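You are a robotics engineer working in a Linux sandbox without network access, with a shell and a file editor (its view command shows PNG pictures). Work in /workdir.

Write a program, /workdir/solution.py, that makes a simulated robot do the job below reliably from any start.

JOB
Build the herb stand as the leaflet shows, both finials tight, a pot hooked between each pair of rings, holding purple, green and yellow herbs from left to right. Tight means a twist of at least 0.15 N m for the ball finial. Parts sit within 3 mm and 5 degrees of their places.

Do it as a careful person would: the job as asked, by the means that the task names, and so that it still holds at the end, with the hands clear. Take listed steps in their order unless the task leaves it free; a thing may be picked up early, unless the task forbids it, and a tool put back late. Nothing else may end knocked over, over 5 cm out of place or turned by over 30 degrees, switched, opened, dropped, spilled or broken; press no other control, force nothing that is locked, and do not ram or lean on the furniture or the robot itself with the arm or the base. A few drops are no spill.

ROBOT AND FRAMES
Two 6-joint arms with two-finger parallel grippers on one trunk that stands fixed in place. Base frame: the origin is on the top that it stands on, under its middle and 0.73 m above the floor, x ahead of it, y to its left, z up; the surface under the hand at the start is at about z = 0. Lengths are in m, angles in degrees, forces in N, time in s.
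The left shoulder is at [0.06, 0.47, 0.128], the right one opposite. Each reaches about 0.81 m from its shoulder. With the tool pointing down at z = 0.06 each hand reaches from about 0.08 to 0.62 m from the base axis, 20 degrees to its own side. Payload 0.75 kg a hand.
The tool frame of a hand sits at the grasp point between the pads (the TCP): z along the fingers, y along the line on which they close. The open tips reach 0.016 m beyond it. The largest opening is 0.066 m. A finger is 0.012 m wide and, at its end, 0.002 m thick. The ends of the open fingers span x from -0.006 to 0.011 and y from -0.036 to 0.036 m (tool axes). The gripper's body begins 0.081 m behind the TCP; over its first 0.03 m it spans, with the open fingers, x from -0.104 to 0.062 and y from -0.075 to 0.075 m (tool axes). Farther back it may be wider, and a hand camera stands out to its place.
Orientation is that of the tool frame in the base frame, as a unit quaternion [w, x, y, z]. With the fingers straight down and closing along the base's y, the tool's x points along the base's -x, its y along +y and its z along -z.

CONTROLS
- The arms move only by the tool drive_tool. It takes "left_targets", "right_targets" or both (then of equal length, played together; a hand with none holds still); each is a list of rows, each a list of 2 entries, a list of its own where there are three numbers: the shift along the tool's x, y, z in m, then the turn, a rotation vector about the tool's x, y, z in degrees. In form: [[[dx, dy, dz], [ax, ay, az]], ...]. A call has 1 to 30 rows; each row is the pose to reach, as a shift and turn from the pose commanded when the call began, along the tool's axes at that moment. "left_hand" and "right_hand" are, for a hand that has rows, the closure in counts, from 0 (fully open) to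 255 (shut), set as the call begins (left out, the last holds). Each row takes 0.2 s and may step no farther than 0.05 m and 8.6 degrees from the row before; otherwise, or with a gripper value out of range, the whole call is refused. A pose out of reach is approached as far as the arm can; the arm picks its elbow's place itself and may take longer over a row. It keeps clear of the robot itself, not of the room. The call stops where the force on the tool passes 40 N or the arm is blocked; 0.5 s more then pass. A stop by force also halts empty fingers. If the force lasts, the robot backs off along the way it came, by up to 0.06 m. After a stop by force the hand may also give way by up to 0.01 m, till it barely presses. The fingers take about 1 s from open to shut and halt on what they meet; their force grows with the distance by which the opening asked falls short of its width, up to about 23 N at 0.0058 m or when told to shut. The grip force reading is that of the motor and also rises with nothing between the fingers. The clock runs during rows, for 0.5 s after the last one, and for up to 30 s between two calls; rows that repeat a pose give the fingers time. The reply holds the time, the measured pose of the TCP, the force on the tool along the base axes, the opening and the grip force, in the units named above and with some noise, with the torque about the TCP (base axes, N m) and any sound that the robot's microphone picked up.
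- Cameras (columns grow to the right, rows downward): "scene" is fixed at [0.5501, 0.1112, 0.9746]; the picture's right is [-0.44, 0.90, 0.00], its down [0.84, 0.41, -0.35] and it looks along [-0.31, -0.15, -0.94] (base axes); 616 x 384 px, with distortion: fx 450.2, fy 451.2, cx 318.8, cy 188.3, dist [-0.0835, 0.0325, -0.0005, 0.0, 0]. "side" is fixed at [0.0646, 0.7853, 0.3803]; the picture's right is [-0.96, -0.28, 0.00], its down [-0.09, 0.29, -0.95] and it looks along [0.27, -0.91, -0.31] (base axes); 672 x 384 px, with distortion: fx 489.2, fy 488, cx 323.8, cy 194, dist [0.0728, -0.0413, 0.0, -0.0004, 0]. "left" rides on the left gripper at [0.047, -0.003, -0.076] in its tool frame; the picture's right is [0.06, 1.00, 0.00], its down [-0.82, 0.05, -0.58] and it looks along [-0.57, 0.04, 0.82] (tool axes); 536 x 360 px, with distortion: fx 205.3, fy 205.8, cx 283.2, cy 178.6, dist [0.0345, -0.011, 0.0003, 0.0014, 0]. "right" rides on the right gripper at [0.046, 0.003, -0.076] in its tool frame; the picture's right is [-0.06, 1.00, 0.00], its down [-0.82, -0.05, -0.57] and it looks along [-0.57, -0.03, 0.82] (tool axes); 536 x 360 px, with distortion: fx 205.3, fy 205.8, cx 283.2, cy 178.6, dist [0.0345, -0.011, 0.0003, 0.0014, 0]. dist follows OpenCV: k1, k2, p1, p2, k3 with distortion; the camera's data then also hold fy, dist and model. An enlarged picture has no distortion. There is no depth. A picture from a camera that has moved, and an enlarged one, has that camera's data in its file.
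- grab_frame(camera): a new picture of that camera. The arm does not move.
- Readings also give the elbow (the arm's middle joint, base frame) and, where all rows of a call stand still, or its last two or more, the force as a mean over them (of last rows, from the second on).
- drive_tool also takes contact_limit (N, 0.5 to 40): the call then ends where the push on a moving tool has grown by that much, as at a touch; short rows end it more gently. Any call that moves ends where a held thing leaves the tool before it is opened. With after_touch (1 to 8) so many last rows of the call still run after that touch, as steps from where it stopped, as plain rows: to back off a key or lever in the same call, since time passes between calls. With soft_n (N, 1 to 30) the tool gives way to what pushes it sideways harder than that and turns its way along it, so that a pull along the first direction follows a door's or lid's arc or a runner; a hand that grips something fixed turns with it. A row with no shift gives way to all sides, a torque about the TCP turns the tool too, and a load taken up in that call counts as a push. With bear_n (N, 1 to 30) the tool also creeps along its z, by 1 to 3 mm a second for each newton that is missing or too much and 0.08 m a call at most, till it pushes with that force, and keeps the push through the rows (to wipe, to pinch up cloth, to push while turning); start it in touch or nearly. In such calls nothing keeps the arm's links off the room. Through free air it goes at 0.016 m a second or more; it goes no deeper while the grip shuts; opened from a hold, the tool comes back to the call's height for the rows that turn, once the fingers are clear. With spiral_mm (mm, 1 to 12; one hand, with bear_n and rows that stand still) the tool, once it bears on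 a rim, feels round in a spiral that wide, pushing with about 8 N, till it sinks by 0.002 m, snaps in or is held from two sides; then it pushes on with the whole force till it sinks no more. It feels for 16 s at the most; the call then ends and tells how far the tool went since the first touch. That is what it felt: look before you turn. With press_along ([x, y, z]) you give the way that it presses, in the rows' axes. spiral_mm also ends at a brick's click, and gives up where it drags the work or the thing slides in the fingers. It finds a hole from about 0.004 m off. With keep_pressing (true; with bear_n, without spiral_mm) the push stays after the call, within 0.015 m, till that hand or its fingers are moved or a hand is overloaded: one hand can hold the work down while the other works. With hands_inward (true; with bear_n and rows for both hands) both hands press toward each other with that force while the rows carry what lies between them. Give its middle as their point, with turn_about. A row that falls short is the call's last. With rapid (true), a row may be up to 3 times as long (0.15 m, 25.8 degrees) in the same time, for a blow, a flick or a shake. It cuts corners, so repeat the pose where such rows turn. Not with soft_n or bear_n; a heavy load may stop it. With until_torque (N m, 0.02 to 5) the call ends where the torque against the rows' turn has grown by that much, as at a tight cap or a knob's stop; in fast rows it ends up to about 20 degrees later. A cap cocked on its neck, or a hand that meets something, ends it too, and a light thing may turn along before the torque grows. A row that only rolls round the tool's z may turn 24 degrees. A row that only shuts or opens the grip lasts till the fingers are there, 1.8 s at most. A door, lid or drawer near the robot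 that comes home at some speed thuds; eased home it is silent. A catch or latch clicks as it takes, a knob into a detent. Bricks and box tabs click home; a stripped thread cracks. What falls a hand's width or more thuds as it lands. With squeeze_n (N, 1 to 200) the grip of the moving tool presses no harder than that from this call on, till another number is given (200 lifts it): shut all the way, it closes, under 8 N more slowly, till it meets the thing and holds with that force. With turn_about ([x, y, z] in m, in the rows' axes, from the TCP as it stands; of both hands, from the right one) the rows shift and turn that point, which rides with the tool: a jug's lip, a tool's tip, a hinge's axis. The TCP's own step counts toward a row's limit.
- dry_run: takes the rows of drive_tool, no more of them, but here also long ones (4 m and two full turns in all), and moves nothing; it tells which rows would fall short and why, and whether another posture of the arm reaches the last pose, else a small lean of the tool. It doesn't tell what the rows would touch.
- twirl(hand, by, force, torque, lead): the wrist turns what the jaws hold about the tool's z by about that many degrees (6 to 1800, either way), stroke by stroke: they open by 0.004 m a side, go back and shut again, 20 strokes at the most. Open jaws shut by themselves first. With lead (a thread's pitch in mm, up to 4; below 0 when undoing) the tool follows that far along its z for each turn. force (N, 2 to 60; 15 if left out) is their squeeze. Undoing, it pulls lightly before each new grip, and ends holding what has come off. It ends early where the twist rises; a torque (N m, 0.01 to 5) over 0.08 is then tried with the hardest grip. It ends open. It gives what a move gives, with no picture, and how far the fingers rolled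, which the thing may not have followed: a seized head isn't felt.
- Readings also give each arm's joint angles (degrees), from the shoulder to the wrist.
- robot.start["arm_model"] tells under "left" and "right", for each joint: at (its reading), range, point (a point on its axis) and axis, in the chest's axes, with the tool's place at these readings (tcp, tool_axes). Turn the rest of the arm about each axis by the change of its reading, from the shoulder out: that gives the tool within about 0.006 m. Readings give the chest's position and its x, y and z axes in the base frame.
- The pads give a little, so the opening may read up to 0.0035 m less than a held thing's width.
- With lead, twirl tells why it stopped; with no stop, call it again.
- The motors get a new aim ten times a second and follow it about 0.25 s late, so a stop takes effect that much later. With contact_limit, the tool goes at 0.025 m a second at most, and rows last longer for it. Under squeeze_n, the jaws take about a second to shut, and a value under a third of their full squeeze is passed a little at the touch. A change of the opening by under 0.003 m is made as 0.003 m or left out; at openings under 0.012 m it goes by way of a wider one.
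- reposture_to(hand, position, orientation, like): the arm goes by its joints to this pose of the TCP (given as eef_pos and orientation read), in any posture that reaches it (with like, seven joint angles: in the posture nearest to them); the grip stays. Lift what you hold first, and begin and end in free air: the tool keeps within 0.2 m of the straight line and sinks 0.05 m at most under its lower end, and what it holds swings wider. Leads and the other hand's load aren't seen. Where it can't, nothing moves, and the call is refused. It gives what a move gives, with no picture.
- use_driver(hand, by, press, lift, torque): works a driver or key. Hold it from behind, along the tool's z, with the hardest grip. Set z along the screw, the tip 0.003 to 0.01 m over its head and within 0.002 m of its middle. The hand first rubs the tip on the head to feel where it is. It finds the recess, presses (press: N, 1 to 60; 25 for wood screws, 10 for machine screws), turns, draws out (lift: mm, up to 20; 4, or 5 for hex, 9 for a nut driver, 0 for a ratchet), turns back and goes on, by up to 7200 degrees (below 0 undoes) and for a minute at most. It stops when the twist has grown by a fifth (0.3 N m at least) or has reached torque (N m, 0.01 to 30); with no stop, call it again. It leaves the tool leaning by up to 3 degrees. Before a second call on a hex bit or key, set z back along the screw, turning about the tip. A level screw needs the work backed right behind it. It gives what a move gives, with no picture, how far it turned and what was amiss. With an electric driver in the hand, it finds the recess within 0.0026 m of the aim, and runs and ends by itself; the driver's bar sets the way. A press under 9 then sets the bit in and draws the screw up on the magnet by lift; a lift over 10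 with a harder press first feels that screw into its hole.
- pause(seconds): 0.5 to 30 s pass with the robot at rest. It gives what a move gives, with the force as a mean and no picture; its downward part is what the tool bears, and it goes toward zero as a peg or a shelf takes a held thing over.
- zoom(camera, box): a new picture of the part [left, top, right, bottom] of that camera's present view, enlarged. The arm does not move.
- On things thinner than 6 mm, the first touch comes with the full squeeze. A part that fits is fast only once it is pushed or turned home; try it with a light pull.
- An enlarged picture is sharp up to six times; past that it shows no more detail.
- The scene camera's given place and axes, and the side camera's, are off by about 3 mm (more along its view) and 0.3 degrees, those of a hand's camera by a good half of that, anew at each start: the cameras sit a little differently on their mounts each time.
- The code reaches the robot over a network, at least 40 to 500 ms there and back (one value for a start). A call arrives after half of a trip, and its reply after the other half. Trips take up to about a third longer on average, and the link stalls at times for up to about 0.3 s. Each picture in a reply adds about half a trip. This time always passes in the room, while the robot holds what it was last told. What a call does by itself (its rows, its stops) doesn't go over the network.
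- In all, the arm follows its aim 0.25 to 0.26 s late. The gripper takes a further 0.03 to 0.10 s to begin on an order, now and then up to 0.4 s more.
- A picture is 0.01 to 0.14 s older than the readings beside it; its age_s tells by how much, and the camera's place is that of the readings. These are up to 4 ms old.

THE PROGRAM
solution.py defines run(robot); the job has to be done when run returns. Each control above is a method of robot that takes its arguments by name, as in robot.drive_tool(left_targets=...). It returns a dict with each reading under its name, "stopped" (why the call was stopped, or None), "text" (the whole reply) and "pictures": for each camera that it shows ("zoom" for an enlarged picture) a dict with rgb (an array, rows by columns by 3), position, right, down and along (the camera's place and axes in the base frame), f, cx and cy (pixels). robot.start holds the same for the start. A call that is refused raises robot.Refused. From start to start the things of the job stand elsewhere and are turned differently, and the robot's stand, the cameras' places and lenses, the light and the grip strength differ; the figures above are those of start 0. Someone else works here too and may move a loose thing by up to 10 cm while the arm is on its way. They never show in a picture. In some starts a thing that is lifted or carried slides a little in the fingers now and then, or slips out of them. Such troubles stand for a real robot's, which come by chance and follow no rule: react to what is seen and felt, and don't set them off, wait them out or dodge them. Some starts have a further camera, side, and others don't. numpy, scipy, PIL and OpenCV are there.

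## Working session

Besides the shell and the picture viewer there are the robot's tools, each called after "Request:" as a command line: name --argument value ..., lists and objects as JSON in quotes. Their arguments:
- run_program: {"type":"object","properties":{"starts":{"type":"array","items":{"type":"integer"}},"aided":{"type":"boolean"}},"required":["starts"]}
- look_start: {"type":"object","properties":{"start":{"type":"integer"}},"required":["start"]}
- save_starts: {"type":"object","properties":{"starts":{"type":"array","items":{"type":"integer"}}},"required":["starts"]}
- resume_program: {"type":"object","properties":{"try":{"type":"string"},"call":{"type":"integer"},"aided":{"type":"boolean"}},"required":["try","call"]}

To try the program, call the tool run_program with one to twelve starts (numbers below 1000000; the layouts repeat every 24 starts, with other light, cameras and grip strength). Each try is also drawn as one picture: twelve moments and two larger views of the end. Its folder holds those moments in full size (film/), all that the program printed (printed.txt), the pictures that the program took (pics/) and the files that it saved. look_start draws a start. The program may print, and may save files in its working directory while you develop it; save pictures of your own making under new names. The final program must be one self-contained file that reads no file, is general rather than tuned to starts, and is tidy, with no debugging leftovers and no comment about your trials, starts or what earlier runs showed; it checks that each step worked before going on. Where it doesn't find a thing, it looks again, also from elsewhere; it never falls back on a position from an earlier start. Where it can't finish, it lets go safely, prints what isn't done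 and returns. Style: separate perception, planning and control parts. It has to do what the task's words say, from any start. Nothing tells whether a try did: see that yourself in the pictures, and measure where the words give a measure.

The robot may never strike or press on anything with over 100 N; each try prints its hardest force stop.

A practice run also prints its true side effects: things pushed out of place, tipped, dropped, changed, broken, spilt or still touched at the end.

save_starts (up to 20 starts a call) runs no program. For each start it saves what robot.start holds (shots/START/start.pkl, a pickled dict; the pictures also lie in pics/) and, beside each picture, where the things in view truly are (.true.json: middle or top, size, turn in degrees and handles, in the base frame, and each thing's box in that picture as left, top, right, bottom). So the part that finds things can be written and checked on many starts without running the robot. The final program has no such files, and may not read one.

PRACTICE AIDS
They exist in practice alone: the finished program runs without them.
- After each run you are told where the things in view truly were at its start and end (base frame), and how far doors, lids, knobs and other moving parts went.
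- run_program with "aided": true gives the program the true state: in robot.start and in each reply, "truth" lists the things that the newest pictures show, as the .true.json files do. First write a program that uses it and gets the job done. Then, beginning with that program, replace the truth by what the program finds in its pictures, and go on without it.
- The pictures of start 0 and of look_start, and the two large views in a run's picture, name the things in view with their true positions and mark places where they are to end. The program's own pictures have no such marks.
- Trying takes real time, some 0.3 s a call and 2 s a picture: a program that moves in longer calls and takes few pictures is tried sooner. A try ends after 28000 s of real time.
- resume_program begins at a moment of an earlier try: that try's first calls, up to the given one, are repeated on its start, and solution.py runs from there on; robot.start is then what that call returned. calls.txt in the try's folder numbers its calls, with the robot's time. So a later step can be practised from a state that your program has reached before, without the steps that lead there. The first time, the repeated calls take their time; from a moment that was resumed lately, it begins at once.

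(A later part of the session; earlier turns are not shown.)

```bash
cd /workdir && cat src/j_job.py | head -260
```

```text
# ======================================================================================
# The job: taking parts up and setting them down
# ======================================================================================

class Handler:
    def __init__(self, world, eyes, planner):
        self.world, self.eyes, self.planner = world, eyes, planner

    def reach(self, arm, part, grasp, start):
        """Brings the open hand round a part. Gives False if the part was found a little elsewhere, so that the plan has to be made anew."""
        kind, hold = part.kind, (arm.name, grasp)
        part.local = part.local @ self.planner.spin_for(part, start, hold)
        planned, back = part.world, pose(-Z * standoff(kind, grasp))
        arm.travel(planned @ grasp.tool @ back, grasp.opening)
        part.doubt_on_floor(2.5, 1 if kind in RAILS else 4, 2)
        if part not in self.eyes.look([arm.name], [part], [(arm.name, part.corners())]):
            raise Lost(part, "is not where it was")
        if kind.likenesses and self.eyes.agreement < 0.85:
            self.eyes.reconsider(arm.name, part)
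        moved, turned = apart(planned, part.world)
        if moved > 0.008 or turned > 10 or not self.planner.rate(part, Place(part.world, start.way, start.spare - 0.5), [hold]):
            return False
        arm.slide(part.world @ grasp.tool @ back)
        try:
            arm.slide(part.world @ grasp.tool @ pose(-Z * 0.005))
            part.doubt_on_floor(1, 0.3 if kind in RAILS else 2, 1.5)
            self.eyes.look([arm.name], [part])
            arm.settle(part.world @ grasp.tool, [grasp.point], 0.8 * MM, 1.5 * MM)
        except NoWay:
            if max(arm.miss(part.world @ grasp.tool, [grasp.point])) > 0.005:
                raise
        return True

    def seize(self, arm, part, grasp):
        """Shuts the hand on a part; if it isn't between the fingers, opens and draws back. Tells whether it was."""
        arm.grip(0.0, squeeze_n=FULL_SQUEEZE)
        if grasp.catches(arm.limb.gap):
            return True
        self.draw_back(arm, part, grasp)
        return False

    def carry(self, arm, part, grasp):
        """Lets a part ride on the hand that has shut on it; the pads have squared it and put it in their middle."""
        part.ride_on(arm.limb.hand)
        part.grasp, part.spotter, arm.limb.held = grasp, None, part
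        off = twist_to(pose(grasp.point), part.local @ grasp.tool @ pose(grasp.point)) * [1, 0, 1, 0, 1, 0]
        part.local = nudge(pose(grasp.point), off) @ pose(-grasp.point) @ inverse(grasp.tool)

    def pick(self, arm, part, grasp, start):
        """Takes a part up; gives False if the plan has to be made anew."""
        if not self.reach(arm, part, grasp, start):
            return False
        if not self.seize(arm, part, grasp):
            raise Lost(part, "was not caught")
        self.carry(arm, part, grasp)
        level = part.middle[2]
        arm.slide(shifted(arm.pose, start.way[0]), 0.01)
        self.check_hold(arm)
        if part.middle[2] - level < start.way[0][2] - 0.022:
            arm.sink(max(part.middle[2] - level, 0.001))
            self.draw_back(arm, part, grasp)
            raise Trouble(f"the {part.name} slid in the {arm.name} hand and was put back")
        return True

    def check_hold(self, arm, scale=1.0, also=(), close_ups=(), watchers=()):
        """Looks how the held part lies in the fingers."""
        part = arm.limb.held
        for _ in range(2):
            part.doubt_in_hand(scale)
            part.unseen = part not in self.eyes.look([arm.name, *watchers], [part, *also], close_ups)
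            if not part.unseen:
                return
        raise Unseen(f"the {part.name} is not to be seen in the {arm.name} hand")

    def open_hand(self, arm, grasp):
        part, arm.limb.held = arm.limb.held, None
        if part is not None:
            part.ride_on(None)
            part.grasp = None
        arm.grip(grasp.opening)

    def draw_back(self, arm, part, grasp):
        """Lets go and takes the fingers clear of the part, or as far as the arm reaches."""
        self.open_hand(arm, grasp)
        way = line(arm.pose, arm.pose @ pose(-Z * standoff(part.kind, grasp)))
        reachable = arm.limb.kin.slack(arm.limb.joints_for(way)) > min(-1, arm.limb.kin.slack(arm.limb.q))
        if reachable.any():
            arm.slide(way[reachable][-1])

    def turned_to_suit(self, arm, place):
        """The pose at a place for the part that a hand holds."""
        part = arm.limb.held
        spin = self.planner.spin_for(part, place, (arm.name, part.grasp))
        if spin is None:
            raise NoWay(f"the {arm.name} arm can't bring the {part.name} there as it is held")
        return place.at @ spin

    def put_down(self, arm, place):
        part, at = arm.limb.held, self.turned_to_suit(arm, place)
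        arm.travel(shifted(at, Z * 0.014) @ inverse(part.local))
        with contextlib.suppress(Unseen):
            self.check_hold(arm)
        arm.settle(shifted(at, Z * 0.005) @ inverse(part.local), [part.grasp.point], 2 * MM, 2 * MM)
        arm.sink(part.world[2, 3] - at[2, 3] + 0.001)
        self.draw_back(arm, part, part.grasp)
        part.put(at)
        part.doubt_on_floor(2, 4, 2)
        if part not in self.eyes.look([arm.name], [part]):
            raise Lost(part, "did not stay where it was put")

    def hand_over(self, giver, taker, place, grasp):
        """Passes a part from one hand to the other in the air."""
        part = giver.limb.held
        giver.travel(self.turned_to_suit(giver, place) @ inverse(part.local))
        self.check_hold(giver)
        spin = self.planner.spin_for(part, Place(part.world, spare=0, slope=90), (taker.name, grasp))
        if spin is None:
            raise NoWay(f"the {taker.name} arm can't take the {part.name} over")
        part.local = part.local @ spin
        taker.travel(part.world @ grasp.tool @ pose(-Z * 0.11), grasp.opening)
        for back in (standoff(part.kind, grasp), 0.005):
            taker.slide(part.world @ grasp.tool @ pose(-Z * back))
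            self.check_hold(giver, watchers=[taker.name])
        taker.settle(part.world @ grasp.tool, [grasp.point], 0.8 * MM, 1.5 * MM)
        if not self.seize(taker, part, grasp):
            taker.slide(taker.pose @ pose(-Z * 0.07))
            raise Trouble(f"the {taker.name} hand did not catch the {part.name}")
        back = standoff(part.kind, part.grasp)
        self.open_hand(giver, part.grasp)
        self.carry(taker, part, grasp)
        giver.slide(giver.pose @ pose(-Z * back))
        self.check_hold(taker)

    def set_aside(self, arm):
        """Puts a held part down wherever it can be done."""
        for place in self.planner.resting_places(arm.limb.held):
            with contextlib.suppress(NoWay):
                self.put_down(arm, place)
            if arm.limb.held is None:
                return
        raise NoWay(f"there is no place to set the {arm.limb.held.name} down")


# ======================================================================================
# The job: fitting parts
# ======================================================================================

class Fitter:
    """Brings a held part into its seat by eye, while the free hand watches from the side."""

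    HOVER = 0.004
    SWING, THREAD_PITCH, RUNNING_SQUEEZE = 165.0, 0.00125, 10
    BINDING_TWIST, AIMED_TWIST, LEAST_TWIST = 0.08, 0.3, 0.2

    def __init__(self, eyes, scout, handler):
        self.eyes, self.scout, self.handler = eyes, scout, handler
        self.watchers = []

    def fit(self, arm, seat):
        part, grasp, other = arm.limb.held, arm.limb.held.grasp, OTHER[arm.name]
        seat.spin = inverse(seat.where()) @ self.handler.turned_to_suit(arm, seat.place())
        self.watchers = []
        try:
            arm.travel(seat.above(seat.top) @ inverse(part.local))
            self.watchers = [other] if self.scout.watch(other, self.spots(part, other), [part, *seat.mates]) else []
            self.insert(arm, part, grasp, seat)
        except Lost as loss:
            if not seat.near(part):
                raise
            print(f"{seat.name}: {loss}")
        self.handler.draw_back(arm, part, grasp)
        self.inspect(arm, part, seat)
        self.scout.park(other)

    def insert(self, arm, part, grasp, seat):
        """Brings a part from over its seat all the way home; if it won't go, lifts it out again."""
        try:
            for gate, tolerance in seat.gates:
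                self.enter(arm, part, seat, gate, tolerance)
            if part.kind is FINIALS:
                self.screw_on(arm, part, grasp, seat)
            else:
                self.lower_home(arm, part, seat)
        except Trouble as trouble:
            if arm.limb.held is not None and not isinstance(trouble, Lost):
                arm.slide(shifted(arm.pose, Z * (seat.top - seat.height(part).min() + 0.03 * part.unseen)), 0.008)
            raise

    def screw_on_anew(self, arm, part, grasp, seat):
        """Goes on with a finial that stands on its stud."""
        if self.handler.reach(arm, part, grasp, seat.place()):
            with contextlib.suppress(Lost):
                self.screw_on(arm, part, grasp, seat)
            self.handler.draw_back(arm, part, grasp)
            self.inspect(arm, part, seat)

    def spots(self, part, hand):
        """Points round those of a part's key points that lie on a hand's side."""
        keys = apply(part.world, part.kind.keys)
        side = SIDE[hand] * keys[:, 1]
        return np.concatenate([key + box(0, 0, 0.02, 0.02, -0.025, 0.025) for key in keys[side > side.max() - 0.1]])

    def look_at_seat(self, arm, seat, scale):
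        """Looks closely at a held part and at what it is to meet."""
        part = arm.limb.held
        close_ups = [(hand, self.spots(part, hand)) for hand in self.watchers]
        for hand in HANDS if part.kind in RAILS else [arm.name]:
            spot = self.spots(part, hand)
            cameras = [arm.name, "scene"] if part.kind in RAILS else [arm.name]
            close_ups += [(camera, spot) for camera in cameras if self.eyes.faces(camera, spot.mean(0))]
        for mate in seat.mates:
            mate.doubt(mate.world, 0.2, 0.15)
        self.handler.check_hold(arm, scale, seat.mates, close_ups, self.watchers)

    def align(self, arm, part, seat, height, tolerance, aside):
        """Brings a held part to just over an opening, or a little aside of that."""
        for round_ in range(4):
            self.look_at_seat(arm, seat, 1.0 if round_ == 0 else 0.3)
            goal, keys = shifted(seat.above(height), aside) @ inverse(part.local), apply(part.local, part.kind.keys)
            across, up = arm.miss(goal, keys)
            if apart(arm.pose, goal)[1] > 20:
                raise Trouble(f"the {part.name} lies otherwise in the {arm.name} hand than planned")
            if round_ and across < 1.5 * tolerance and up < 0.003:
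                return
            far = across > 0.004 or up > 0.005
            if far:
                arm.slide(goal, 0.006)
            arm.settle(goal, keys, tolerance)
            if tolerance > 1 * MM and across < 0.008:
                return

    def pass_gate(self, arm, part, seat, gate):
        """Lowers a held part through an opening; tells whether it went. The plate's slot has no lead-in, so the plate is steered."""
        depth, steered = seat.height(part).max() - gate + 0.004, part.kind is PLATES
        for step in [0.0015] * (math.ceil(depth / 0.0015) + 4) if steered else (max(depth, 0.001), 0.003, 0.003):
            off = (seat.above(0) - part.world)[:3, 3] * [1, 1, 0]
            arm.sink(step, steered * np.clip(0.7 * off, -MM, MM))
            if seat.height(part).max() < gate - seat.entry:
                break
        self.look_at_seat(arm, seat, 0.5)
        return seat.height(part).max() < gate - 0.7 * seat.entry

    def enter(self, arm, part, seat, gate, tolerance):
        for aside in (0 * X, 0 * X, Y, -Y, X, -X):
            self.align(arm, part, seat, gate + self.HOVER, tolerance, aside * 1.5 * tolerance)
            if self.pass_gate(arm, part, seat, gate):
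                return
            arm.slide(shifted(arm.pose, Z * (gate + 2 * self.HOVER - seat.height(part).min())), 0.008)
        raise Trouble(f"the {part.name} would not go in")

    def lower_home(self, arm, part, seat):
        """Lowers a held part the rest of the way, till its seat bears it."""
        if seat.height(part).mean() > 0.008:
            arm.slide(seat.above(0.005) @ inverse(part.local), 0.005, False)
        for _ in range(3):
            before = seat.height(part).mean()
            arm.sink(np.clip(before + 0.001, 0.002, 0.006))
            if seat.height(part).mean() < 0.0005 or before - seat.height(part).mean() < 0.0008:
```

```bash
cd /workdir && cat src/j_job.py | tail -n +261
```

```text
                break

    def screw_on(self, arm, part, grasp, seat):
        """Runs a finial down its stud, stroke by stroke, and tightens it. One that binds too early is turned back for a new start."""
        self.handler.open_hand(arm, grasp)
        self.scout.park(OTHER[arm.name])
        self.watchers, jams, bound, sunk = [], 0, False, 0.0
        for stroke in range(20):
            arm.roll((self.SWING if jams > 1 else -self.SWING) - arm.rolled)
            self.centre_over(arm, part, grasp, sunk)
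            part.tight = bound and not jams and self.tighten(arm, grasp)
            if part.tight:
                return
            arm.grip(0.0, squeeze_n=self.RUNNING_SQUEEZE)
            if not grasp.catches(arm.limb.gap):
                raise Lost(part, "has come off its stud")
            if jams > 1:
                arm.roll(-self.SWING - arm.rolled)
            height, before = seat.height(part).max(), arm.rolled
            if stroke >= 3 and height > 0.006:
                arm.sink(0.0015)
            bound = arm.roll(self.SWING - before, until_torque=self.BINDING_TWIST)
            sunk = self.THREAD_PITCH * (arm.rolled - before) / 360
            arm.grip(grasp.opening)
            part.put(seat.above(max(height - sunk, 0)))
            jams = jams + 1 if bound and height > 0.004 else 0
        raise Trouble(f"the {part.name} would not tighten")

    def centre_over(self, arm, part, grasp, sunk):
        """Follows a finial down its stud with the open hand, and keeps the hand on its axis."""
        arm.sink(max(sunk, 0.0001))
        part.doubt(part.world, (0.5, 0.5, 1.5), 0.5)
        if part not in self.eyes.look([arm.name], [part]):
            raise Lost(part, "is not to be seen on its stud")
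        goal = pose(apply(part.world, grasp.tool[:3, 3]), pointing_down(heading(-arm.pose[:3, 0])))
        across, up = arm.miss(goal, [grasp.point])
        if across > 0.0012 or up > 0.003 or angle_between(arm.pose[:3, 2], -Z) > 2:
            arm.settle(goal, [grasp.point], 0.7 * MM, 1.5 * MM)

    def tighten(self, arm, grasp):
        """Turns a finial on in small steps till the wrist feels the twist; tells whether it did. Ends with the hand open."""
        arm.roll(5, 2)
        idle, most = arm.twist, 0.0
        arm.grip(0.0, squeeze_n=FULL_SQUEEZE)
        for _ in range(25):
            arm.roll(3, 1)
            most = max(most, arm.twist - idle)
            if most >= self.AIMED_TWIST:
                break
        arm.grip(grasp.opening)
        return most >= self.LEAST_TWIST

    def inspect(self, arm, part, seat):
        """Looks whether a part that was let go sits in its place; if so, it belongs to the stand from now on."""
        hands, sightings = [arm.name, *self.watchers], []
        for height, scale in [(0, 1), (0, 3)] + [(gate - seat.entry, 3) for gate, _ in seat.gates]:
            part.put(seat.above(height))
            part.doubt(part.world, np.array([1, 1, 2]) * scale, 1.5 * scale)
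            if part in self.eyes.look(hands, [part], [(hand, part.corners()) for hand in hands]):
                if seat.holds(part):
                    part.ride_on(self.eyes.world.foot)
                    seat.part = part
                    return
                sightings.append((self.eyes.agreement, part.world))
        if not sightings:
            raise Lost(part, "did not stay in its place")
        part.put(max(sightings, key=lambda sighting: sighting[0])[1])
        raise Trouble(f"the {part.name} does not sit right")


# ======================================================================================
# The job: the leaflet's steps
# ======================================================================================

STEPS = ("left post", "right post", "name plate", "square rail", "round rail", "left finial", "right finial",
         "left pot", "middle pot", "right pot", "purple herb", "green herb", "yellow herb")


class Job:
    ATTEMPTS = 18

    def __init__(self, robot):
        self.world = world = World(robot.start)
        self.eyes, self.planner = Eyes(robot, world), Planner(world)
        self.arms = {hand: Arm(robot, world, self.planner, hand) for hand in HANDS}
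        self.scout = Scout(world, self.eyes, self.arms)
        self.handler = Handler(world, self.eyes, self.planner)
        self.fitter = Fitter(self.eyes, self.scout, self.handler)
        self.seats = []

    def leaflet_steps(self):
        """Yields the seats in the leaflet's order; each is worked out from the parts that are in place by then."""
        foot, posts, pots = self.world.foot, [], []
        for s in BOTH:
            yield (seat := Seat("post", POSTS, foot, (SOCKET_X, s * SOCKET_Y, FOOT_TOP), [(SOCKET_TOP - FOOT_TOP, 0.35)]))
            posts.append(seat.part)
        yield Seat("name plate", PLATES, foot, (SLOT_X, 0, FOOT_TOP), [(SLOT_TOP - FOOT_TOP, 0.35)])
        yield RailSeat("square rail", SQUARE_RAILS, foot, (0, 0, FOOT_TOP + COLLAR_TOP + 8),
                       [(STUD_TOP - COLLAR_TOP, 1.2), (SHOULDER - COLLAR_TOP, 0.35)], posts)
        yield (rail := RailSeat("round rail", ROUND_RAILS, foot, (0, 0, FOOT_TOP + SHOULDER + 8), [(STUD_TOP - SHOULDER, 0.4)], posts))
        for post in posts:
            yield StudSeat("finial", FINIALS, post, (0, 0, SHOULDER + EYE_HEIGHT - STUD_TOP), [(STUD_TOP - SHOULDER - EYE_HEIGHT, 0.4)], [post])
        for y in POT_PLACES:
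            yield (seat := HookSeat("pot", POTS, rail.part, (-HOOK_X, y, 5.9 - HOOK_UNDERSIDE), [(17, 0.6)], [rail.part]))
            pots.append(seat.part)
        for pot, colour in zip(pots, COLOURS):
            yield Seat(f"{colour} herb", HERBS, pot, (0, 0, 2), [(POT_RIM - 2, 1.2)], [pot], colour)

    @contextlib.contextmanager
    def trying(self, part, hold, place):
        """Tells the planner if something goes wrong with a hold at a place."""
        ratings = self.planner.rate(part, place, [hold]).values()
        try:
            yield self.arms[hold[0]]
        except Trouble as trouble:
            self.planner.failures[hold[0]] += [(rating.tool, 6 if isinstance(trouble, NoWay) else 1.5) for rating in ratings]
            raise

    def advance(self, seat):
        """Brings a part to a seat, or one leg of the way."""
        self.scout.review(seat)
        for hand, arm in self.arms.items():
            if (part := arm.limb.held) is not None:
                goal = seat.place()
                leg = seat.takes(part) and not part.unseen and self.planner.route(part, {(hand, part.grasp): Rating(0)}, goal)
                return self.follow(part, leg, seat, goal) if leg else self.handler.set_aside(arm)
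        parts = sorted(filter(seat.takes, self.world.loose()), key=lambda part: apart(part.world, seat.where())[0])
        if not parts:
            raise Missing(f"no {seat.name} is to be found")
        if self.resume(parts[0], seat) or self.fetch(parts, seat, 1.0) or self.fetch(parts, seat, 0.5):
            return None
        for part in parts:
            self.scout.confirm(part)
        if not (self.fetch(parts, seat, 0.5) or self.make_room(parts[0]) or self.fetch(parts, seat, 0.0)):
            raise Trouble(f"no grasp brings a {seat.name} to its place")
        return None

    def resume(self, part, seat):
        """Goes on with a finial that is on its stud already; tells whether there is one."""
        on_stud = part.kind is FINIALS and seat.near(part) and part.upright
        holds = self.planner.rate(part, seat.place()) if on_stud else {}
        if holds:
            hold = min(holds, key=lambda hold: holds[hold].cost)
            with self.trying(part, hold, seat.place()) as arm:
                self.fitter.screw_on_anew(arm, part, hold[1], seat)
        return bool(holds)

    def fetch(self, parts, seat, spare):
        """Takes up the first of some parts for which there is a way, and goes its first leg; tells whether there was one."""
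        goal = seat.place(spare)
        for part in parts:
            way = goal.way if seat.near(part) else [Z * (0.045 if part.kind is POSTS else 0.03)]
            start = Place(part.world, way, spare)
            if leg := self.planner.route(part, self.planner.rate(part, start), goal):
                with self.trying(part, leg.hold, start) as arm:
                    picked = self.handler.pick(arm, part, leg.hold[1], start)
                if picked:
                    self.follow(part, leg, seat, goal)
                return True
        return False

    def follow(self, part, leg, seat, goal):
        """Brings a held part to the end of a leg."""
        with self.trying(part, leg.hold, leg.place) as arm:
            if leg.place is goal:
                self.fitter.fit(arm, seat)
            elif leg.taker:
                self.handler.hand_over(arm, self.arms[leg.taker[0]], leg.place, leg.taker[1])
            else:
                self.handler.put_down(arm, leg.place)

    def make_room(self, part):
        """Sets aside a small part that stands close to one that can't be grasped; tells whether there was one."""
        distances = {other: np.linalg.norm(other.middle - part.middle) for other in self.world.loose() if other is not part}
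        for other in sorted(distances, key=distances.get):
            start = Place(other.world, spare=0.5)
            holds = self.planner.rate(other, start) if other.kind in (POTS, HERBS, FINIALS) and distances[other] < 0.12 else {}
            if holds:
                hold = min(holds, key=lambda hold: holds[hold].cost)
                with self.trying(other, hold, start) as arm:
                    if self.handler.pick(arm, other, hold[1], start):
                        self.handler.set_aside(arm)
                return True
        return False

    def forget(self, part):
        """Gives up a part that is lost, so that it will be looked for."""
        for limb in self.world.limbs.values():
            if limb.held is part:
                limb.held = None
        self.world.parts.remove(part)
        self.eyes.disproved.append(part)
        part.ride_on(None)

    def fill(self, seat):
        self.planner.failures.clear()
        patience = self.ATTEMPTS
        while seat.part is None:
            if patience <= 0:
                raise Trouble(f"the {seat.name} could not be fitted")
            patience -= 1
            try:
                self.advance(seat)
            except Trouble as trouble:
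                print(f"{seat.name}: {trouble}")
                if isinstance(trouble, Lost):
                    self.forget(trouble.part)
                patience -= 3 * isinstance(trouble, Missing)

    def build(self):
        self.scout.survey()
        for seat in self.leaflet_steps():
            self.seats.append(seat)
            self.fill(seat)

    def stand_back(self):
        """Sets down whatever is held, and takes the hands clear of the stand."""
        for hand, _ in itertools.product(HANDS, range(3)):
            try:
                if self.arms[hand].limb.held is not None:
                    self.scout.park(OTHER[hand])
                    self.handler.set_aside(self.arms[hand])
            except Lost as loss:
                self.forget(loss.part)
            except Trouble as trouble:
                print(trouble)
        for _ in range(2):
            with contextlib.suppress(Trouble):
                self.scout.park_both()

    def undone(self):
        return STEPS[sum(seat.part is not None for seat in self.seats):]


def run(robot):
    job = Job(robot)
    try:
        job.build()
    except Trouble as trouble:
        print(f"Stopped: {trouble}.")
    finally:
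        job.stand_back()
        print(f"Not done: {', '.join(job.undone())}." if job.undone() else "The herb stand is built.")
```

```bash
cd /workdir && cat src/f_eyes.py
```

```text
def hue_maps(view, bodies):
    """How well each pixel goes with each hue, leaving out what known things cover."""
    columns, rows = view.size.astype(int)
    grid = np.stack(np.meshgrid(np.arange(1, columns, 3), np.arange(1, rows, 3)), -1)
    depth, tone = cast(view.camera.world[:3, 3], view.ray(grid).reshape(-1, 3), bodies)
    tone, coarse = tone.reshape(grid.shape[:2]), view.sample(grid)
    paper = coarse[tone == WHITE] if np.sum(tone == WHITE) > 60 else coarse.reshape(-1, 3)
    paper = paper[paper.min(1) >= np.percentile(paper.min(1), 50 if np.sum(tone == WHITE) > 60 else 90)]
    colour = (view.smooth + 4) / (np.median(paper, 0) + 4).astype(np.float32)
    r, g, b = np.moveaxis(np.log(colour), -1, 0)
    light = colour.max(-1)

    def above(value, low, high):
        return np.clip((value - low) / (high - low), 0, 1)

    maps = {"purple": above(b - g, 0.15, 0.35), "yellow": above(g - b, 0.6, 0.8) * above(g - r, -0.3, -0.2) * above(light, 0.4, 0.6),
            "green": above(g - r, 0.0, 0.15) * above(g - b, 0.15, 0.35), "dark": above(light, 0.6, 0.42),
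            "brown": above(r - g, 0.15, 0.25) * above(light, 0.25, 0.35) * above(light, 1.0, 0.85), "brass": above(r - b, 0.5, 0.8),
            "grey": above(np.abs(r - b), 0.3, 0.2) * above(light, 0.85, 0.55) * above(light, 0.1, 0.2)}
    grain = 2 * int(np.clip(0.004 * view.f[0] / np.median(np.append(depth[np.isfinite(depth)], 1)) + 0.5, 1, 20)) + 1
    uneven = cv2.morphologyEx(g, cv2.MORPH_GRADIENT, cv2.getStructuringElement(cv2.MORPH_ELLIPSE, (grain, grain)))
    maps["shiny"] = above(np.abs(r - b), 0.3, 0.2) * above(light, 0.22, 0.4) * above(uneven, 0.08, 0.2)
    maps["leaf"] = np.maximum.reduce([maps["purple"], maps["yellow"], maps["green"]])
    maps["leaf"] = np.maximum(cv2.dilate(maps["leaf"], np.ones((2, 2), np.uint8)), 0.4 * maps["dark"])
    bare = np.isin(tone, (WHITE, PINE, BROWN)).astype(np.uint8)
    bare = cv2.resize(bare, None, fx=3, fy=3, interpolation=cv2.INTER_NEAREST)
    bare = np.pad(bare, ((0, 2), (0, 2)), "edge")[:rows, :columns]
    return {hue: (image * bare).astype(np.float32) for hue, image in maps.items()}


def stencil(view, kind, hues, placed):
    """Masks of a kind's hues and of a halo round them, and where its middle lies in them."""
    pixels, depth = view.project(apply(placed, np.vstack([kind.shape.points, kind.shape.middle])))
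    halo = max(2, int(round(0.005 * view.f[0] / depth[-1])))
    corner = np.round(pixels[-1] - pixels.min(0)).astype(int) + halo + 1
    pixels = pixels - pixels[-1] + corner
    label = np.zeros(np.ceil(pixels.max(0)[::-1]).astype(int) + halo + 2, np.uint8)
    first = np.cumsum([0] + [len(s.points) for s in kind.shape.solids])
    for k in np.argsort([-depth[a:b].mean() for a, b in zip(first, first[1:])]):
        hull = cv2.convexHull(np.round(pixels[first[k]:first[k + 1]] * 8).astype(np.int32))
        cv2.fillConvexPoly(label, hull, int(kind.shape.tones[k]) + 1, shift=3)
    masks = {hue: np.isin(label, [t + 1 for t, h in hues.items() if h == hue]) for hue in set(hues.values())}
    inner = np.logical_or.reduce(list(masks.values()))
    ring = (cv2.dilate(inner.astype(np.uint8), np.ones((2 * halo + 1,) * 2, np.uint8)) > 0) & ~inner
    return masks, ring, corner


def sweep(view, kind, look, maps, world, near, radius):
    """Poses, best first, at which a kind's silhouette covers its hues and is ringed by others; those at one spot share a rank."""
    eye, found, (hues, rests) = view.camera.world[:3, 3], [], look
    tile, pad = int(min(view.f[0] * 0.16, view.size[0] / 2)), int(view.size.max())
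    maps = {hue: np.pad(maps[hue], (pad, pad + tile)) for hue in set(hues.values())}
    any_hue = np.maximum.reduce(list(maps.values()))

    def land(pixel, rest):
        ray, height = view.ray(pixel), apply(rest, kind.shape.middle)[2]
        spot = eye + ray * (height - eye[2]) / min(ray[2], -1e-3)
        return eye + ray * (height + world.floor(spot, kind) - eye[2]) / min(ray[2], -1e-3)

    def put(rest, yaw, spot):
        turned = pose(rotation=turn(Z, yaw)) @ rest
        return shifted(turned, spot - apply(turned, kind.shape.middle))

    for left, top in itertools.product(range(0, int(view.size[0]), tile), range(0, int(view.size[1]), tile)):
        if any_hue[pad + top:pad + top + tile, pad + left:pad + left + tile].sum() < 8:
            continue
        for rest, headings in ((kind.rests[k], kind.headings[k]) for k in rests):
            spot = land((left + tile / 2, top + tile / 2), rest)
            away = np.linalg.norm(spot - eye)
            if np.linalg.norm((spot - near)[:2]) > radius + 0.15 * away or spot[2] > eye[2] - 0.2 * away or away < 0.1:
                continue
            for yaw in headings:
                masks, ring, corner = stencil(view, kind, hues, put(rest, yaw, spot))
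                if max(ring.shape) > pad or not ring.any():
                    continue
                x, y = pad + left - corner[0], pad + top - corner[1]
                window = np.s_[y:y + tile + ring.shape[0] - 1, x:x + tile + ring.shape[1] - 1]
                total = sum(mask.sum() for mask in masks.values())
                score = sum(cv2.matchTemplate(maps[hue][window], np.float32(mask / total), cv2.TM_CCORR) for hue, mask in masks.items())
                score = score - 0.8 * cv2.matchTemplate(any_hue[window], np.float32(ring / ring.sum()), cv2.TM_CCORR)
                for _ in range(4):
                    _, best, _, at = cv2.minMaxLoc(score)
                    cv2.circle(score, at, min(ring.shape) // 2, 0, -1)
                    if best > 0.2:
                        found.append((best, rest, yaw, (left + at[0], top + at[1])))
    kept, ranks = [], itertools.count()
    for _, rest, yaw, pixel in sorted(found, key=lambda f: -f[0])[:600]:
        spot = land(pixel, rest)
        rivals = [k for k in kept if np.linalg.norm((k[2] - spot)[:2]) < 0.03]
        if world.on_table(spot) and np.linalg.norm((spot - near)[:2]) < radius and len(rivals) < 4:
            if not any(k[3] is rest and abs(wrap(k[4] - yaw)) < 25 for k in rivals):
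                kept.append((rivals[0][0] if rivals else next(ranks), put(rest, yaw, spot), spot, rest, yaw))
    return [k[:2] for k in kept]


def guess(view, kind, maps, world, near, radius, most=None):
    """Likely poses of a kind, taken in turn from each of its looks."""
    ranked = [entry for look in kind.looks for entry in sweep(view, kind, look, maps, world, near, radius)[:most]]
    return [placed for _, placed in sorted(ranked, key=lambda entry: entry[0])]


def tumbles(view, maps, world, near):
    """Every way in which a fallen pot may lie on the shiny patch near a point."""
    pixel, depth = view.project(near)
    grid, eye = np.stack(np.meshgrid(*map(np.arange, view.size)), -1), view.camera.world[:3, 3]
    for _ in range(4):
        weight = maps["shiny"] * (np.linalg.norm(grid - pixel, axis=-1) < 0.04 * view.f[0] / depth)
        pixel = (np.sum(grid * weight[..., None], (0, 1)) + pixel) / (weight.sum() + 1)
    floor, ray = world.floor(near, POTS), view.ray(pixel)
    spot = eye + ray * (floor + 0.025 - eye[2]) / min(ray[2], -1e-3)
    turned = [pose(Z * floor, turn(Z, yaw)) @ rest for rest in POTS.rests[1:] for yaw in range(0, 360, 15)]
    return [shifted(t, (spot - apply(t, POT.centres[0])) * [1, 1, 0]) for t in turned]


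def best_fit(view, kind, guesses, bodies):
    """Fits a kind from each guessed pose; gives the best part and how well it fits, from 0 to 1."""
    best, best_merit, matched, expected = None, -np.inf, 0, 1
    for placed in guesses:
        part = Part(kind, placed)
        part.doubt_on_floor(4, 3 if kind in RAILS else 12, rocking=2)
        fit = Fit([view], bodies + [part], [part], [part]).search(draws=600).refine((5, 3, 2))
        if fit.expected.get(part, 0) >= 15 and fit.merit(part) > best_merit:
            best, best_merit, matched, expected = part, fit.merit(part), fit.matched[part], fit.expected[part]
    unhidden = 0 if best is None else len(Outline(view, [b for b in bodies if b.shape is TABLE] + [best], [best]).points)
    return best, matched / max(expected, 0.7 * unhidden)


def on_its_side(view, rail):
    """Whether a square rail's eyes are seen from above and yet show nothing lighter than its bar."""
    def brightness(y):
        patch = [(dx, y + dy, 0) for dx in (-3, 0, 3) for dy in (-3, 0, 3)]
        return view.sample(view.project(apply(rail.world, np.array(patch) * MM))[0]).mean(-1).max()

    steep = angle_between(view.camera.world[:3, 3] - rail.middle, Z) < 35
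    return steep and all(brightness(s * SOCKET_Y) < 1.3 * brightness(s * 110) for s in BOTH)


def recognise(view, kind, guesses, world):
    """The part that fits a view best, from guessed poses and then from the poses that look like the best of them."""
    part, share = best_fit(view, kind, guesses, world.bodies())
    if part is None or share < 0.25:
        return part, share
    if kind is SQUARE_RAILS and on_its_side(view, part):
        part.local = part.local @ pose(rotation=turn(Y, 90))
    others = [part.local @ likeness for likeness in kind.likenesses]
    if kind in RAILS or (kind in (POSTS, PLATES) and not part.upright):
        others = [world.lay(kind, other, view.camera.world[:3, 3]) for other in others or [part.local]]
    return best_fit(view, kind, [part.local] + others, world.bodies()) if others else (part, share)


def has_hues(view, maps, part):
    """Whether most of a part's silhouette shows the hues of its kind."""
    pixels = view.project(apply(part.world, part.kind.skin))[0]
    return np.max([view.sample(pixels, maps[hue]) for hues, _ in part.kind.looks for hue in hues.values()], axis=0).mean() > 0.55


def bloom(view, maps, part):
    """The shares of purple and of yellow in a herb's foliage."""
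    pixels = view.project(apply(part.world, lathe([(8, 90), (14, 80), (14, 70), (4, 96)]) * MM))[0]
    return {hue: float(view.sample(pixels, maps[hue]).mean()) for hue in ("purple", "yellow")}


def has_rings(view, maps, rail):
    """Whether brass shows on a rail's bar at most of the places where the round rail has its rings."""
    bands = np.array([lathe([(4.5, d) for d in np.arange(-4, 4.1, 0.5)], 1, (0, s * y, 0), 8) for s in BOTH for y in RINGS]) * MM
    brass = view.sample(view.project(apply(rail.world, bands))[0], maps["brass"])
    return np.sum(np.percentile(brass, 95, axis=1) > 0.5) >= 4


def lettered_side_up(view, plate):
    """The pose of a plate that lies flat, with its top toward the edge to which the lettering is nearer."""
    def brightness(placed):
        face = [(3 * np.sign(placed[2, 0]), y, z) for y in np.arange(-32, 32, 0.5) for z in range(21, 30, 2)]
        return view.sample(view.project(apply(placed, np.array(face) * MM))[0]).mean()

    return max((plate.world, plate.world @ pose(2 * PLATE.middle, turn(X, 180))), key=brightness)


class Eyes:
    """Takes pictures and keeps the world's model in step with them."""

    SURE = 0.6

    def __init__(self, robot, world):
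        self.robot, self.world, self.whole = robot, world, {}
        self.disproved, self.agreement = [], 0.0
        for name, picture in robot.start["pictures"].items():
            camera = world.limbs[name].camera if name in HANDS else Node(camera_pose(picture), spread(3.5, 0.35))
            self.whole[name] = View(picture, camera)

    def shoot(self, camera, around=None):
        """A new view from a camera, enlarged round some points if they are given."""
        whole = self.whole[camera]
        if around is None:
            picture = self.robot.grab_frame(camera=camera)["pictures"][camera]
        else:
            pixels = np.clip(whole.project(around)[0], 0, whole.size)
            size = whole.size * np.clip(np.max((np.ptp(pixels, axis=0) + 14) / whole.size), 1 / 6, 0.9)
            corner = np.clip((pixels.min(0) + pixels.max(0) - size) / 2, 0, whole.size - size)
            picture = self.robot.zoom(camera=camera, box=np.round(np.r_[corner, corner + size]).astype(int).tolist())["pictures"]["zoom"]
        if camera in HANDS:
            self.world.limbs[camera].note_camera(camera_pose(picture))
        return View(picture, whole.camera)

    def faces(self, camera, point):
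        """Whether a point lies well within a camera's picture."""
        pixel, depth = self.whole[camera].project(point)
        return depth > 0.03 and self.whole[camera].inside(pixel, 8)

    def find_mounts(self):
        """Finds where each hand's camera really sits, from the fingers in its first picture."""
        for hand, limb in self.world.limbs.items():
            fit = Fit([self.whole[hand]], list(limb.fingers.values()), [limb.camera]).search().refine()
            if fit.share() < 0.5:
                fit.undo()

    def find_board(self, camera):
        """Looks for the foot on its board, and makes the board the anchor."""
        world, view = self.world, self.shoot(camera)
        bodies = world.bodies()
        mover = world.limbs[camera].hand if camera in HANDS else view.camera
        best, best_share = None, self.SURE
        for placed in guess(view, FOOT_KIND, hue_maps(view, bodies), world, X * 0.3, 0.3, 4):
            board = Node(pose(placed[:3, 3] * [1, 1, 0], turn(Z, wrap(heading(placed[:3, 0]), 180))), spread((9, 9, 0), (0, 0, 3)), shape=BOARD)
            foot = Node(np.eye(4), spread((2, 2, 0), (0, 0, 0.5)), board, FOOT)
            fit = Fit([view], bodies + [board, foot], [board, mover], [board, foot]).search().search(0.3).refine()
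            if fit.share() > best_share:
                best, best_share = (board, foot, mover.local), fit.share()
            mover.local = fit.start[1]
        if best:
            world.anchor(*best[:2])
            if camera not in HANDS:
                mover.local, mover.cov = best[2], spread(1.0, 0.08)
        return best is not None

    def find_leaflet(self, views):
        world, best, best_merit = self.world, None, 20
        for x, y in itertools.product((0.24, 0.28), np.arange(-0.15, 0.16, 0.05)):
            leaflet = Node(world.board.world @ pose((x, y, 0)), spread((15, 25, 0), (0, 0.5, 3)), shape=LEAFLET)
            fit = Fit(views, world.bodies() + [leaflet], [leaflet], [leaflet]).search(draws=600).refine((5, 3, 2))
            if fit.merit(leaflet) > best_merit:
                best, best_merit = leaflet, fit.merit(leaflet)
        world.leaflet = best
        return best is not None

    def orient(self, views, mover):
        """Moves a hand or a fixed camera till the board and the foot lie right in its views."""
        world = self.world
        marks, start, rng = [world.board, world.foot], mover.local, np.random.default_rng(0)
        best, best_matched, best_share = start, 0, 0.0
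        for attempt in range(10):
            mover.local = start
            fit = Fit(views, world.bodies(), [mover], marks)
            mover.local = nudge(start, rng.multivariate_normal(np.zeros(6), mover.cov) * min(attempt, 1.5))
            fit.search(1.0 if attempt < 3 else 2.0).refine((6, 4, 3))
            if sum(fit.matched.values()) > best_matched:
                best, best_matched, best_share = mover.local, sum(fit.matched.values()), fit.share()
            if best_share > 0.72 or sum(fit.expected.values()) < 30:
                break
        found = best_share > 0.45 and best_matched >= 25
        mover.local = best if found else start
        return found

    def look(self, hands, focus=(), close_ups=()):
        """Looks with the hands' cameras, and enlarged round points with any camera.

        Corrects the hands, the cameras and the parts in focus, and gives the parts that were seen.
        The share of their outlines that was found is kept as the agreement.
        """
        world = self.world
        limbs = [world.limbs[hand] for hand in hands]
        views = [self.shoot(hand) for hand in hands] + [self.shoot(camera, points) for camera, points in close_ups]
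        cameras = list({self.whole[camera].camera for camera, _ in close_ups if camera not in HANDS})
        before = {node: node.local for node in [limb.hand for limb in limbs] + list(focus)}
        for limb, view in zip(limbs, views):
            self.orient([view], limb.hand)
        seen = []
        for part in focus:
            if self.follow(views, part):
                seen.append(part)
            elif part.grasp is not None and self.find_in_hand(views, part):
                seen.append(part)
                before[part] = part.local
        free = [limb.hand for limb in limbs] + seen
        world.foot.cov = spread((0.3, 0.3, 0), (0, 0, 0.05))
        fit = Fit(views, world.bodies(), free + cameras + [world.foot], [world.board, world.foot] + seen)
        fit.start[:len(free)] = [before[node] for node in free]
        fit.refine((4, 3, 2))
        self.agreement = fit.share(seen)
        for limb in limbs:
            limb.learn(limb.hand.local, fit.cov_of(limb.hand))
        for part in seen:
            part.cov = fit.cov_of(part)
        for camera in cameras:
            camera.cov = fit.cov_of(camera) + spread(0.1, 0.005)
        return seen

    def follow(self, views, part):
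        """Fits a part near where it is thought to be; leaves it as it was if it isn't there."""
        start = part.local
        for width in (1.0, 2.5):
            fit = Fit(views, self.world.bodies(), [part], [part]).search(width).refine((6, 4, 3))
            if fit.share() > self.SURE and fit.matched[part] >= 12:
                return True
            part.local = start
        return False

    def find_in_hand(self, views, part):
        """Fits a held part that may have slipped; leaves it as it was if no pose fits."""
        start, fitted = part.local, []
        for local in [start, *part.slips()]:
            part.local = local
            part.doubt_in_hand(3)
            fit = Fit(views, self.world.bodies(), [part], [part]).search(draws=500).refine((6, 4, 3))
            if fit.matched.get(part, 0) >= 12:
                fitted.append((fit.merit(part) - 2 * apart(start, part.local)[1] / 20, fit.share(), part.local))
        _, share, local = max(fitted, key=lambda entry: entry[0], default=(0, 0, start))
        part.local = local if share > 0.5 else start
        part.doubt_in_hand(2)
        return share > 0.5

    def reconsider(self, camera, part):
        """Compares a part, in an enlarged picture, with the poses that look like its own, and takes the best."""
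        view = self.shoot(camera, part.corners(0.03))
        best, _ = best_fit(view, part.kind, [part.world @ likeness for likeness in part.kind.likenesses], self.world.bodies([part]))
        if best is not None and apart(best.world, part.world)[1] > 10:
            part.put(best.world)

    def presence(self, camera, part):
        """The share of a part's outline that an enlarged picture shows where it should be; None if it is hidden."""
        view = self.shoot(camera, part.corners())
        fit = Fit([view], self.world.bodies([part]) + [part], [part], [part]).search(draws=300).refine((5, 3, 2))
        fit.undo()
        return fit.share() if fit.expected.get(part, 0) >= 30 else None

    def follow_foot(self, camera):
        """Finds the foot anew if it has been pushed over the board."""
        world, foot = self.world, self.world.foot
        view = self.shoot(camera, apply(foot.world, FOOT.points * 1.3))
        foot.cov = spread((4, 4, 0), (0, 0, 1.5))
        fit = Fit([view], world.bodies(), [foot, view.camera], [world.board, foot]).search().refine()
        found = foot.local
        fit.undo()
        distance, angle = apart(foot.local, found)
        if fit.share([foot]) > self.SURE and (distance > 0.002 or angle > 0.7):
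            foot.local = found

    def doubted(self, camera, part):
        """Whether this camera has reported such a part there before, and a closer look did not bear it out."""
        return any(old.spotter == camera and old.kind is part.kind and np.linalg.norm(old.middle - part.middle) < 0.008
                   for old in self.disproved)

    def spot(self, camera, view, kind, count, near, radius):
        """Finds up to so many more parts of a kind in a view, each checked in an enlarged picture."""
        world, tries = self.world, count + 4 + len(kind.looks)

        guesses = guess(view, kind, hue_maps(view, world.bodies()), world, near, radius)
        while guesses and count and tries:
            middle, tries = apply(guesses[0], kind.shape.middle), tries - 1
            here = [np.linalg.norm((apply(g, kind.shape.middle) - middle)[:2]) < 0.025 for g in guesses]
            rivals, guesses = list(itertools.compress(guesses, here))[:2], [g for g, h in zip(guesses, here) if not h]
            points = apply(rivals[0], kind.shape.points)
            close = self.shoot(camera, np.concatenate([points, middle + np.kron([[1], [-1]], np.eye(3)) * 0.05]))
            maps = hue_maps(close, world.bodies())
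            rivals += guess(close, kind, maps, world, middle, 0.02 if kind in RAILS else 0.035, 3)
            part, share = recognise(close, kind, rivals, world)
            if kind is POTS and share < self.SURE:
                part, share = best_fit(close, kind, tumbles(close, maps, world, middle), world.bodies())
            if share < self.SURE - 0.1 * (kind in RAILS) or not has_hues(close, maps, part) or self.doubted(camera, part):
                continue
            if clearance(apply(part.world, kind.skin)[None], 0.0, world.things([world.table]))[0] < -0.0045:
                continue
            if kind in RAILS and has_rings(close, maps, part) != (kind is ROUND_RAILS):
                continue
            if kind is PLATES:
                part.put(lettered_side_up(close, part))
            part.spotter, part.bloom = camera, bloom(close, maps, part) if kind is HERBS else None
            world.parts.append(part)
            count -= 1
            guesses = [g for g in guesses if clearance(apply(g, kind.shape.middle)[None], 0.0, [part]) > 0.012]
```

```bash
cd /workdir && cat src/d_world.py
```

```text
class Node:
    """A pose to be estimated: a hand, a camera or a thing, perhaps riding on another."""

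    margin = 0.0

    def __init__(self, local, cov=None, parent=None, shape=None):
        self.local, self.cov, self.parent, self.shape = local.copy(), cov, parent, shape

    @property
    def world(self):
        return self.local if self.parent is None else self.parent.world @ self.local

    def put(self, world):
        self.local = world if self.parent is None else inverse(self.parent.world) @ world

    def chain(self):
        return [self] + (self.parent.chain() if self.parent else [])

    def doubt(self, frame, shift_mm, turn_deg):
        """Sets the uncertainty, given along and about the axes of some frame in the world."""
        t = inverse(self.world) @ frame
        carry = np.block([[t[:3, :3], np.cross(t[:3, 3], t[:3, :3].T).T], [np.zeros((3, 3)), t[:3, :3]]])
        self.cov = carry @ spread(shift_mm, turn_deg) @ carry.T


class Part(Node):
    """A part of the kit. It rides on a hand while it is held, and on the foot once it is fitted."""

    def __init__(self, kind, local):
        super().__init__(local, shape=kind.shape)
        self.kind, self.tight, self.unseen = kind, False, False
        self.colour = self.bloom = self.grasp = self.spotter = None

    @property
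    def name(self):
        return f"{self.colour} {self.kind.name}" if self.colour else self.kind.name

    @property
    def middle(self):
        return apply(self.world, self.shape.middle)

    @property
    def upright(self):
        return self.world[2, 2] > 0.9

    def corners(self, margin=0.012):
        """The corners of a box round the part, in the world."""
        half = (self.shape.high - self.shape.low) / 2 + margin
        return apply(self.world, self.shape.middle + half * box(0, 0, 1, 1, -1, 1))

    def ride_on(self, parent):
        world, self.parent = self.world, parent
        self.put(world)

    def doubt_in_hand(self, scale=1.0):
        """Uncertainty of a held thing: it may have slid and turned between the pads."""
        loose = 0.7 if self.kind in (POSTS, PLATES, *RAILS) else 2.0
        self.doubt(self.parent.world @ pose(self.grasp.point), np.array([1.5, 0.5 * loose, 1.5]) * scale, np.array([loose, 3, loose]) * scale)
        if self.kind is ROUND_RAILS:
            self.cov[4, 4] += (3 * DEG * scale) ** 2
        if self.kind is POTS:
            self.cov[5, 5] += (2 * DEG * scale) ** 2
        if self.kind.round:
            self.cov[5] = self.cov[:, 5] = 0

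    def slips(self):
        """Poses in the hand to which a held thing may have slid and swung, or for which it may have been mistaken."""
        pads, down = pose(self.grasp.point), -self.parent.world[2, :3] * [1, 0, 1]
        for slide, swing in itertools.product(np.arange(0, 0.06, 0.01), leans(60, 20)):
            local = pads @ pose(rotation=turn(Y, swing)) @ shifted(inverse(self.grasp.tool @ pads), down * slide)
            if box_distance(apply(inverse(local), self.grasp.point), self.shape.low, self.shape.high) < 0.006:
                yield local
        yield from (self.local @ likeness for likeness in self.kind.likenesses)

    def doubt_on_floor(self, shift_mm, turn_deg, rocking=1.0):
        """Uncertainty of a thing at rest: it may have slid and turned, but hardly risen or tipped."""
        self.doubt(pose(self.middle), (shift_mm, shift_mm, 0.3 * rocking), (0.3 * rocking, 0.3 * rocking, turn_deg))
        if self.kind is ROUND_RAILS:
            self.cov[4, 4] += (6 * DEG) ** 2
        if self.kind.round:
            self.cov[5] = self.cov[:, 5] = 0


def camera_pose(picture):
    u, _, vt = np.linalg.svd(np.column_stack([picture["right"], picture["down"], picture["along"]]))
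    return pose(picture["position"], u @ vt)


def tool_pose(reply, hand):
    w, x, y, z = reply[f"{hand}_orientation"]
    return pose(reply[f"{hand}_eef_pos"], Rotation.from_quat([x, y, z, w]).as_matrix())


class Limb:
    """Where an arm truly is. Its readings are corrected by errors that are learnt from its camera.

    The errors are an offset for each joint, a shift of the base, a shift of the tool, and a
    small rest that holds only near the posture in which it was seen.
    """

    PRIOR = np.concatenate([[1.2, 0.6, 0.6, 3.0, 1.8, 2.2], np.array([7, 7, 2, 1, 1, 1]) * MM,
                            np.full(3, 0.8 * MM), np.full(3, 0.16 * DEG)])

    def __init__(self, name, start):
        self.name = name
        self.kin = Kinematics(start["arm_model"][name], start["chest position"])
        self.error, self.cov = np.zeros(18), np.diag(self.PRIOR ** 2)
        self.read = tool_pose(start, name)
        self.given_mount = inverse(self.read) @ camera_pose(start["pictures"][name])
        self.mount_count = 1
        self.hand = Node(self.read, shape=PALM)
        self.camera = Node(self.given_mount, spread((1.1, 1.1, 2.5), 0.15), self.hand)
        self.fingers = {s: Node(np.eye(4), parent=self.hand, shape=FINGERS[s]) for s in BOTH}
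        self.links = [Node(np.eye(4), shape=UPPER_ARM), Node(np.eye(4), shape=FOREARM)]
        for body in self.bodies:
            body.margin = 0.025
        self.held = None
        self.note(self.read, start[f"{name}_finger_gap"])

    @property
    def bodies(self):
        return [self.hand, *self.fingers.values(), *self.links]

    def note(self, read, gap=None):
        """Takes in new readings."""
        distance, angle = apart(self.read, read)
        fade = np.ones(18)
        fade[12:] = math.exp(-distance / 0.25 - angle / 50)
        self.error, self.cov = self.error * fade, self.cov * np.outer(fade, fade) + np.diag((1 - fade ** 2) * self.PRIOR ** 2)
        self.read, self.q = read, self.kin.solve(read)
        if gap is not None:
            self.gap = gap
        self._refresh()

    def note_camera(self, given):
        """Takes in the place that a picture gives for the camera, which is finer and newer than the readings."""
        if self.mount_count < 25:
            self.mount_count += 1
            self.given_mount = nudge(self.given_mount, twist_to(self.given_mount, inverse(self.read) @ given) / self.mount_count)
        self.note(given @ inverse(self.given_mount))

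    def _offset(self, error):
        return nudge(pose(error[9:12]), error[12:])

    def true_pose(self, q, error=None):
        """The true tool pose for joint readings (one set or many)."""
        error = self.error if error is None else error
        return pose(error[6:9]) @ self.kin.forward(q + error[:6]) @ self._offset(error)

    def joints_for(self, tool):
        """The joint readings at which the tool truly has this pose (one or many)."""
        return self.kin.solve(pose(-self.error[6:9]) @ tool @ inverse(self._offset(self.error))) - self.error[:6]

    def elbow_and_wrist(self, q):
        elbow, wrist, _ = self.kin.links(q + self.error[:6])
        return elbow + self.error[6:9], wrist + self.error[6:9]

    def _refresh(self):
        self.hand.local = self.true_pose(self.q)
        steps = np.diag(self.PRIOR * 1e-3)
        self.gain = np.array([twist_to(self.hand.local, self.true_pose(self.q, self.error + s)) / s.sum() for s in steps]).T
        self.hand.cov = self.gain @ self.cov @ self.gain.T + spread(0.15, 0.03)
        for s, finger in self.fingers.items():
            finger.local = pose(Y * s * self.gap / 2)
        joints = [self.kin.shoulder + self.error[6:9], *self.elbow_and_wrist(self.q)]
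        across = unit(np.cross(Z, joints[2] - joints[0]))
        for link, a, b in zip(self.links, joints, joints[1:]):
            link.local = pose(a, np.column_stack([np.cross(across, unit(b - a)), across, unit(b - a)]))

    def learn(self, seen, cov):
        """Takes in the hand's pose as fitted to a picture, with the covariance that is left."""
        self._refresh()
        weight = self.cov @ self.gain.T @ np.linalg.inv(self.hand.cov)
        self.error = self.error + weight @ twist_to(self.hand.local, seen)
        self.cov = self.cov - weight @ (self.hand.cov - cov) @ weight.T
        self.error[12:] += twist_to(self.true_pose(self.q), seen)
        self._refresh()


def cast(origin, rays, bodies):
    """Distance to, and tone of, the first thing that each ray meets."""
    best = np.full(len(rays), np.inf)
    tone = np.full(len(rays), PALE)
    for body in bodies:
        back = inverse(body.world)
        o, d = apply(back, origin), rays @ back[:3, :3].T
        shape = body.shape
        to = shape.centres - o
        along = d @ to.T
        near = (np.sum(to * to, 1) - along ** 2 < shape.radii ** 2) & (along > -shape.radii)
        for k in np.flatnonzero(near.any(0)):
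            which = np.flatnonzero(near[:, k])
            planes = shape.solids[k].planes
            slope = d[which] @ planes[:, :3].T
            slope[np.abs(slope) < 1e-12] = 1e-12
            t = -(planes[:, :3] @ o + planes[:, 3]) / slope
            enter = np.where(slope < 0, t, -np.inf).max(1)
            leave = np.where(slope > 0, t, np.inf).min(1)
            hit = (enter < leave) & (enter > 0) & (enter < best[which])
            best[which[hit]] = enter[hit]
            tone[which[hit]] = shape.solids[k].tone
    return best, tone


class World:
    """What is known to stand where. The work board, once found, anchors all other places."""

    def __init__(self, start):
        self.limbs = {hand: Limb(hand, start) for hand in HANDS}
        self.plinths, self.table = Node(np.eye(4), shape=PLINTHS), Node(pose(X * 0.3), shape=TABLE)
        self.walls = Node(np.eye(4), parent=self.table, shape=WALLS)
        self.board = self.foot = self.leaflet = None
        self.parts = []

    def anchor(self, board, foot):
        self.board, self.foot, self.table.local = board, foot, pose(board.world[:3, 3])

    def on_table(self, point):
        at = apply(inverse(self.table.world), point)[:2]
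        return np.all(at > TABLE.low[:2]) and np.all(at < TABLE.high[:2])

    def things(self, but=()):
        """The table and all that is on it, or in a hand."""
        known = [self.table, self.plinths, self.board, self.foot, self.leaflet] + self.parts
        return [b for b in known if b is not None and b not in but]

    def bodies(self, but=()):
        return self.things(but) + [b for limb in self.limbs.values() for b in limb.bodies]

    def of_kind(self, kind):
        return [p for p in self.parts if p.kind is kind]

    def loose(self):
        return [p for p in self.parts if p.parent is None]

    def floor(self, point, kind):
        """The height of what a thing of this kind rests on at that place."""
        if self.board is None:
            return BOARD_TOP * MM
        for body, top in ((self.foot, FOOT_TOP), (self.board, BOARD_TOP)):
            x, y, _ = at = apply(inverse(body.world), point)
            slab = body.shape.solids[0]
            if np.all(at[:2] > slab.low[:2] - 0.008) and np.all(at[:2] < slab.high[:2] + 0.008):
                on_bearers = kind in RAILS and -0.172 < x < -0.078 and abs(y) < 0.1
                return (BEARER_TOP - 1.5 if on_bearers else top) * MM
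        return 0.0

    def lay(self, kind, placed, eye):
        """The pose in which a long thing lies on what is under it, and which looks from the eye much like a given one."""
        shape, middle = kind.shape, apply(placed, kind.shape.middle)
        along = unit(placed[:3, np.argmax(shape.high - shape.low)] * [1, 1, 0])
        points = np.concatenate([np.linspace(a, b, 2 + int(np.linalg.norm(b - a) / 0.002)) for a, b in apply(placed, shape.edge_ends)])
        sky, ground = middle + Z * 50, np.inf
        below = [self.table, self.board, self.foot] + [part for part in self.loose() if part.kind in RAILS]
        for side in (X, -X, Y, -Y):
            rays = unit(points + 0.003 * side - sky)
            ground = np.minimum(ground, np.maximum(sky[2] + cast(sky, rays, below)[0] * rays[:, 2], 0))
        levers = np.c_[np.ones(len(points)), (points - middle) @ along]
        lift, pitch = linprog([1, 0], -levers, points[:, 2] - ground, bounds=[(None, None), (-0.4, 0.4)]).x
        lifted = middle + (eye - middle) * lift / (eye - middle)[2]
        return pose(lifted, turn(np.cross(along, Z), pitch / DEG)) @ pose(-middle) @ placed
```

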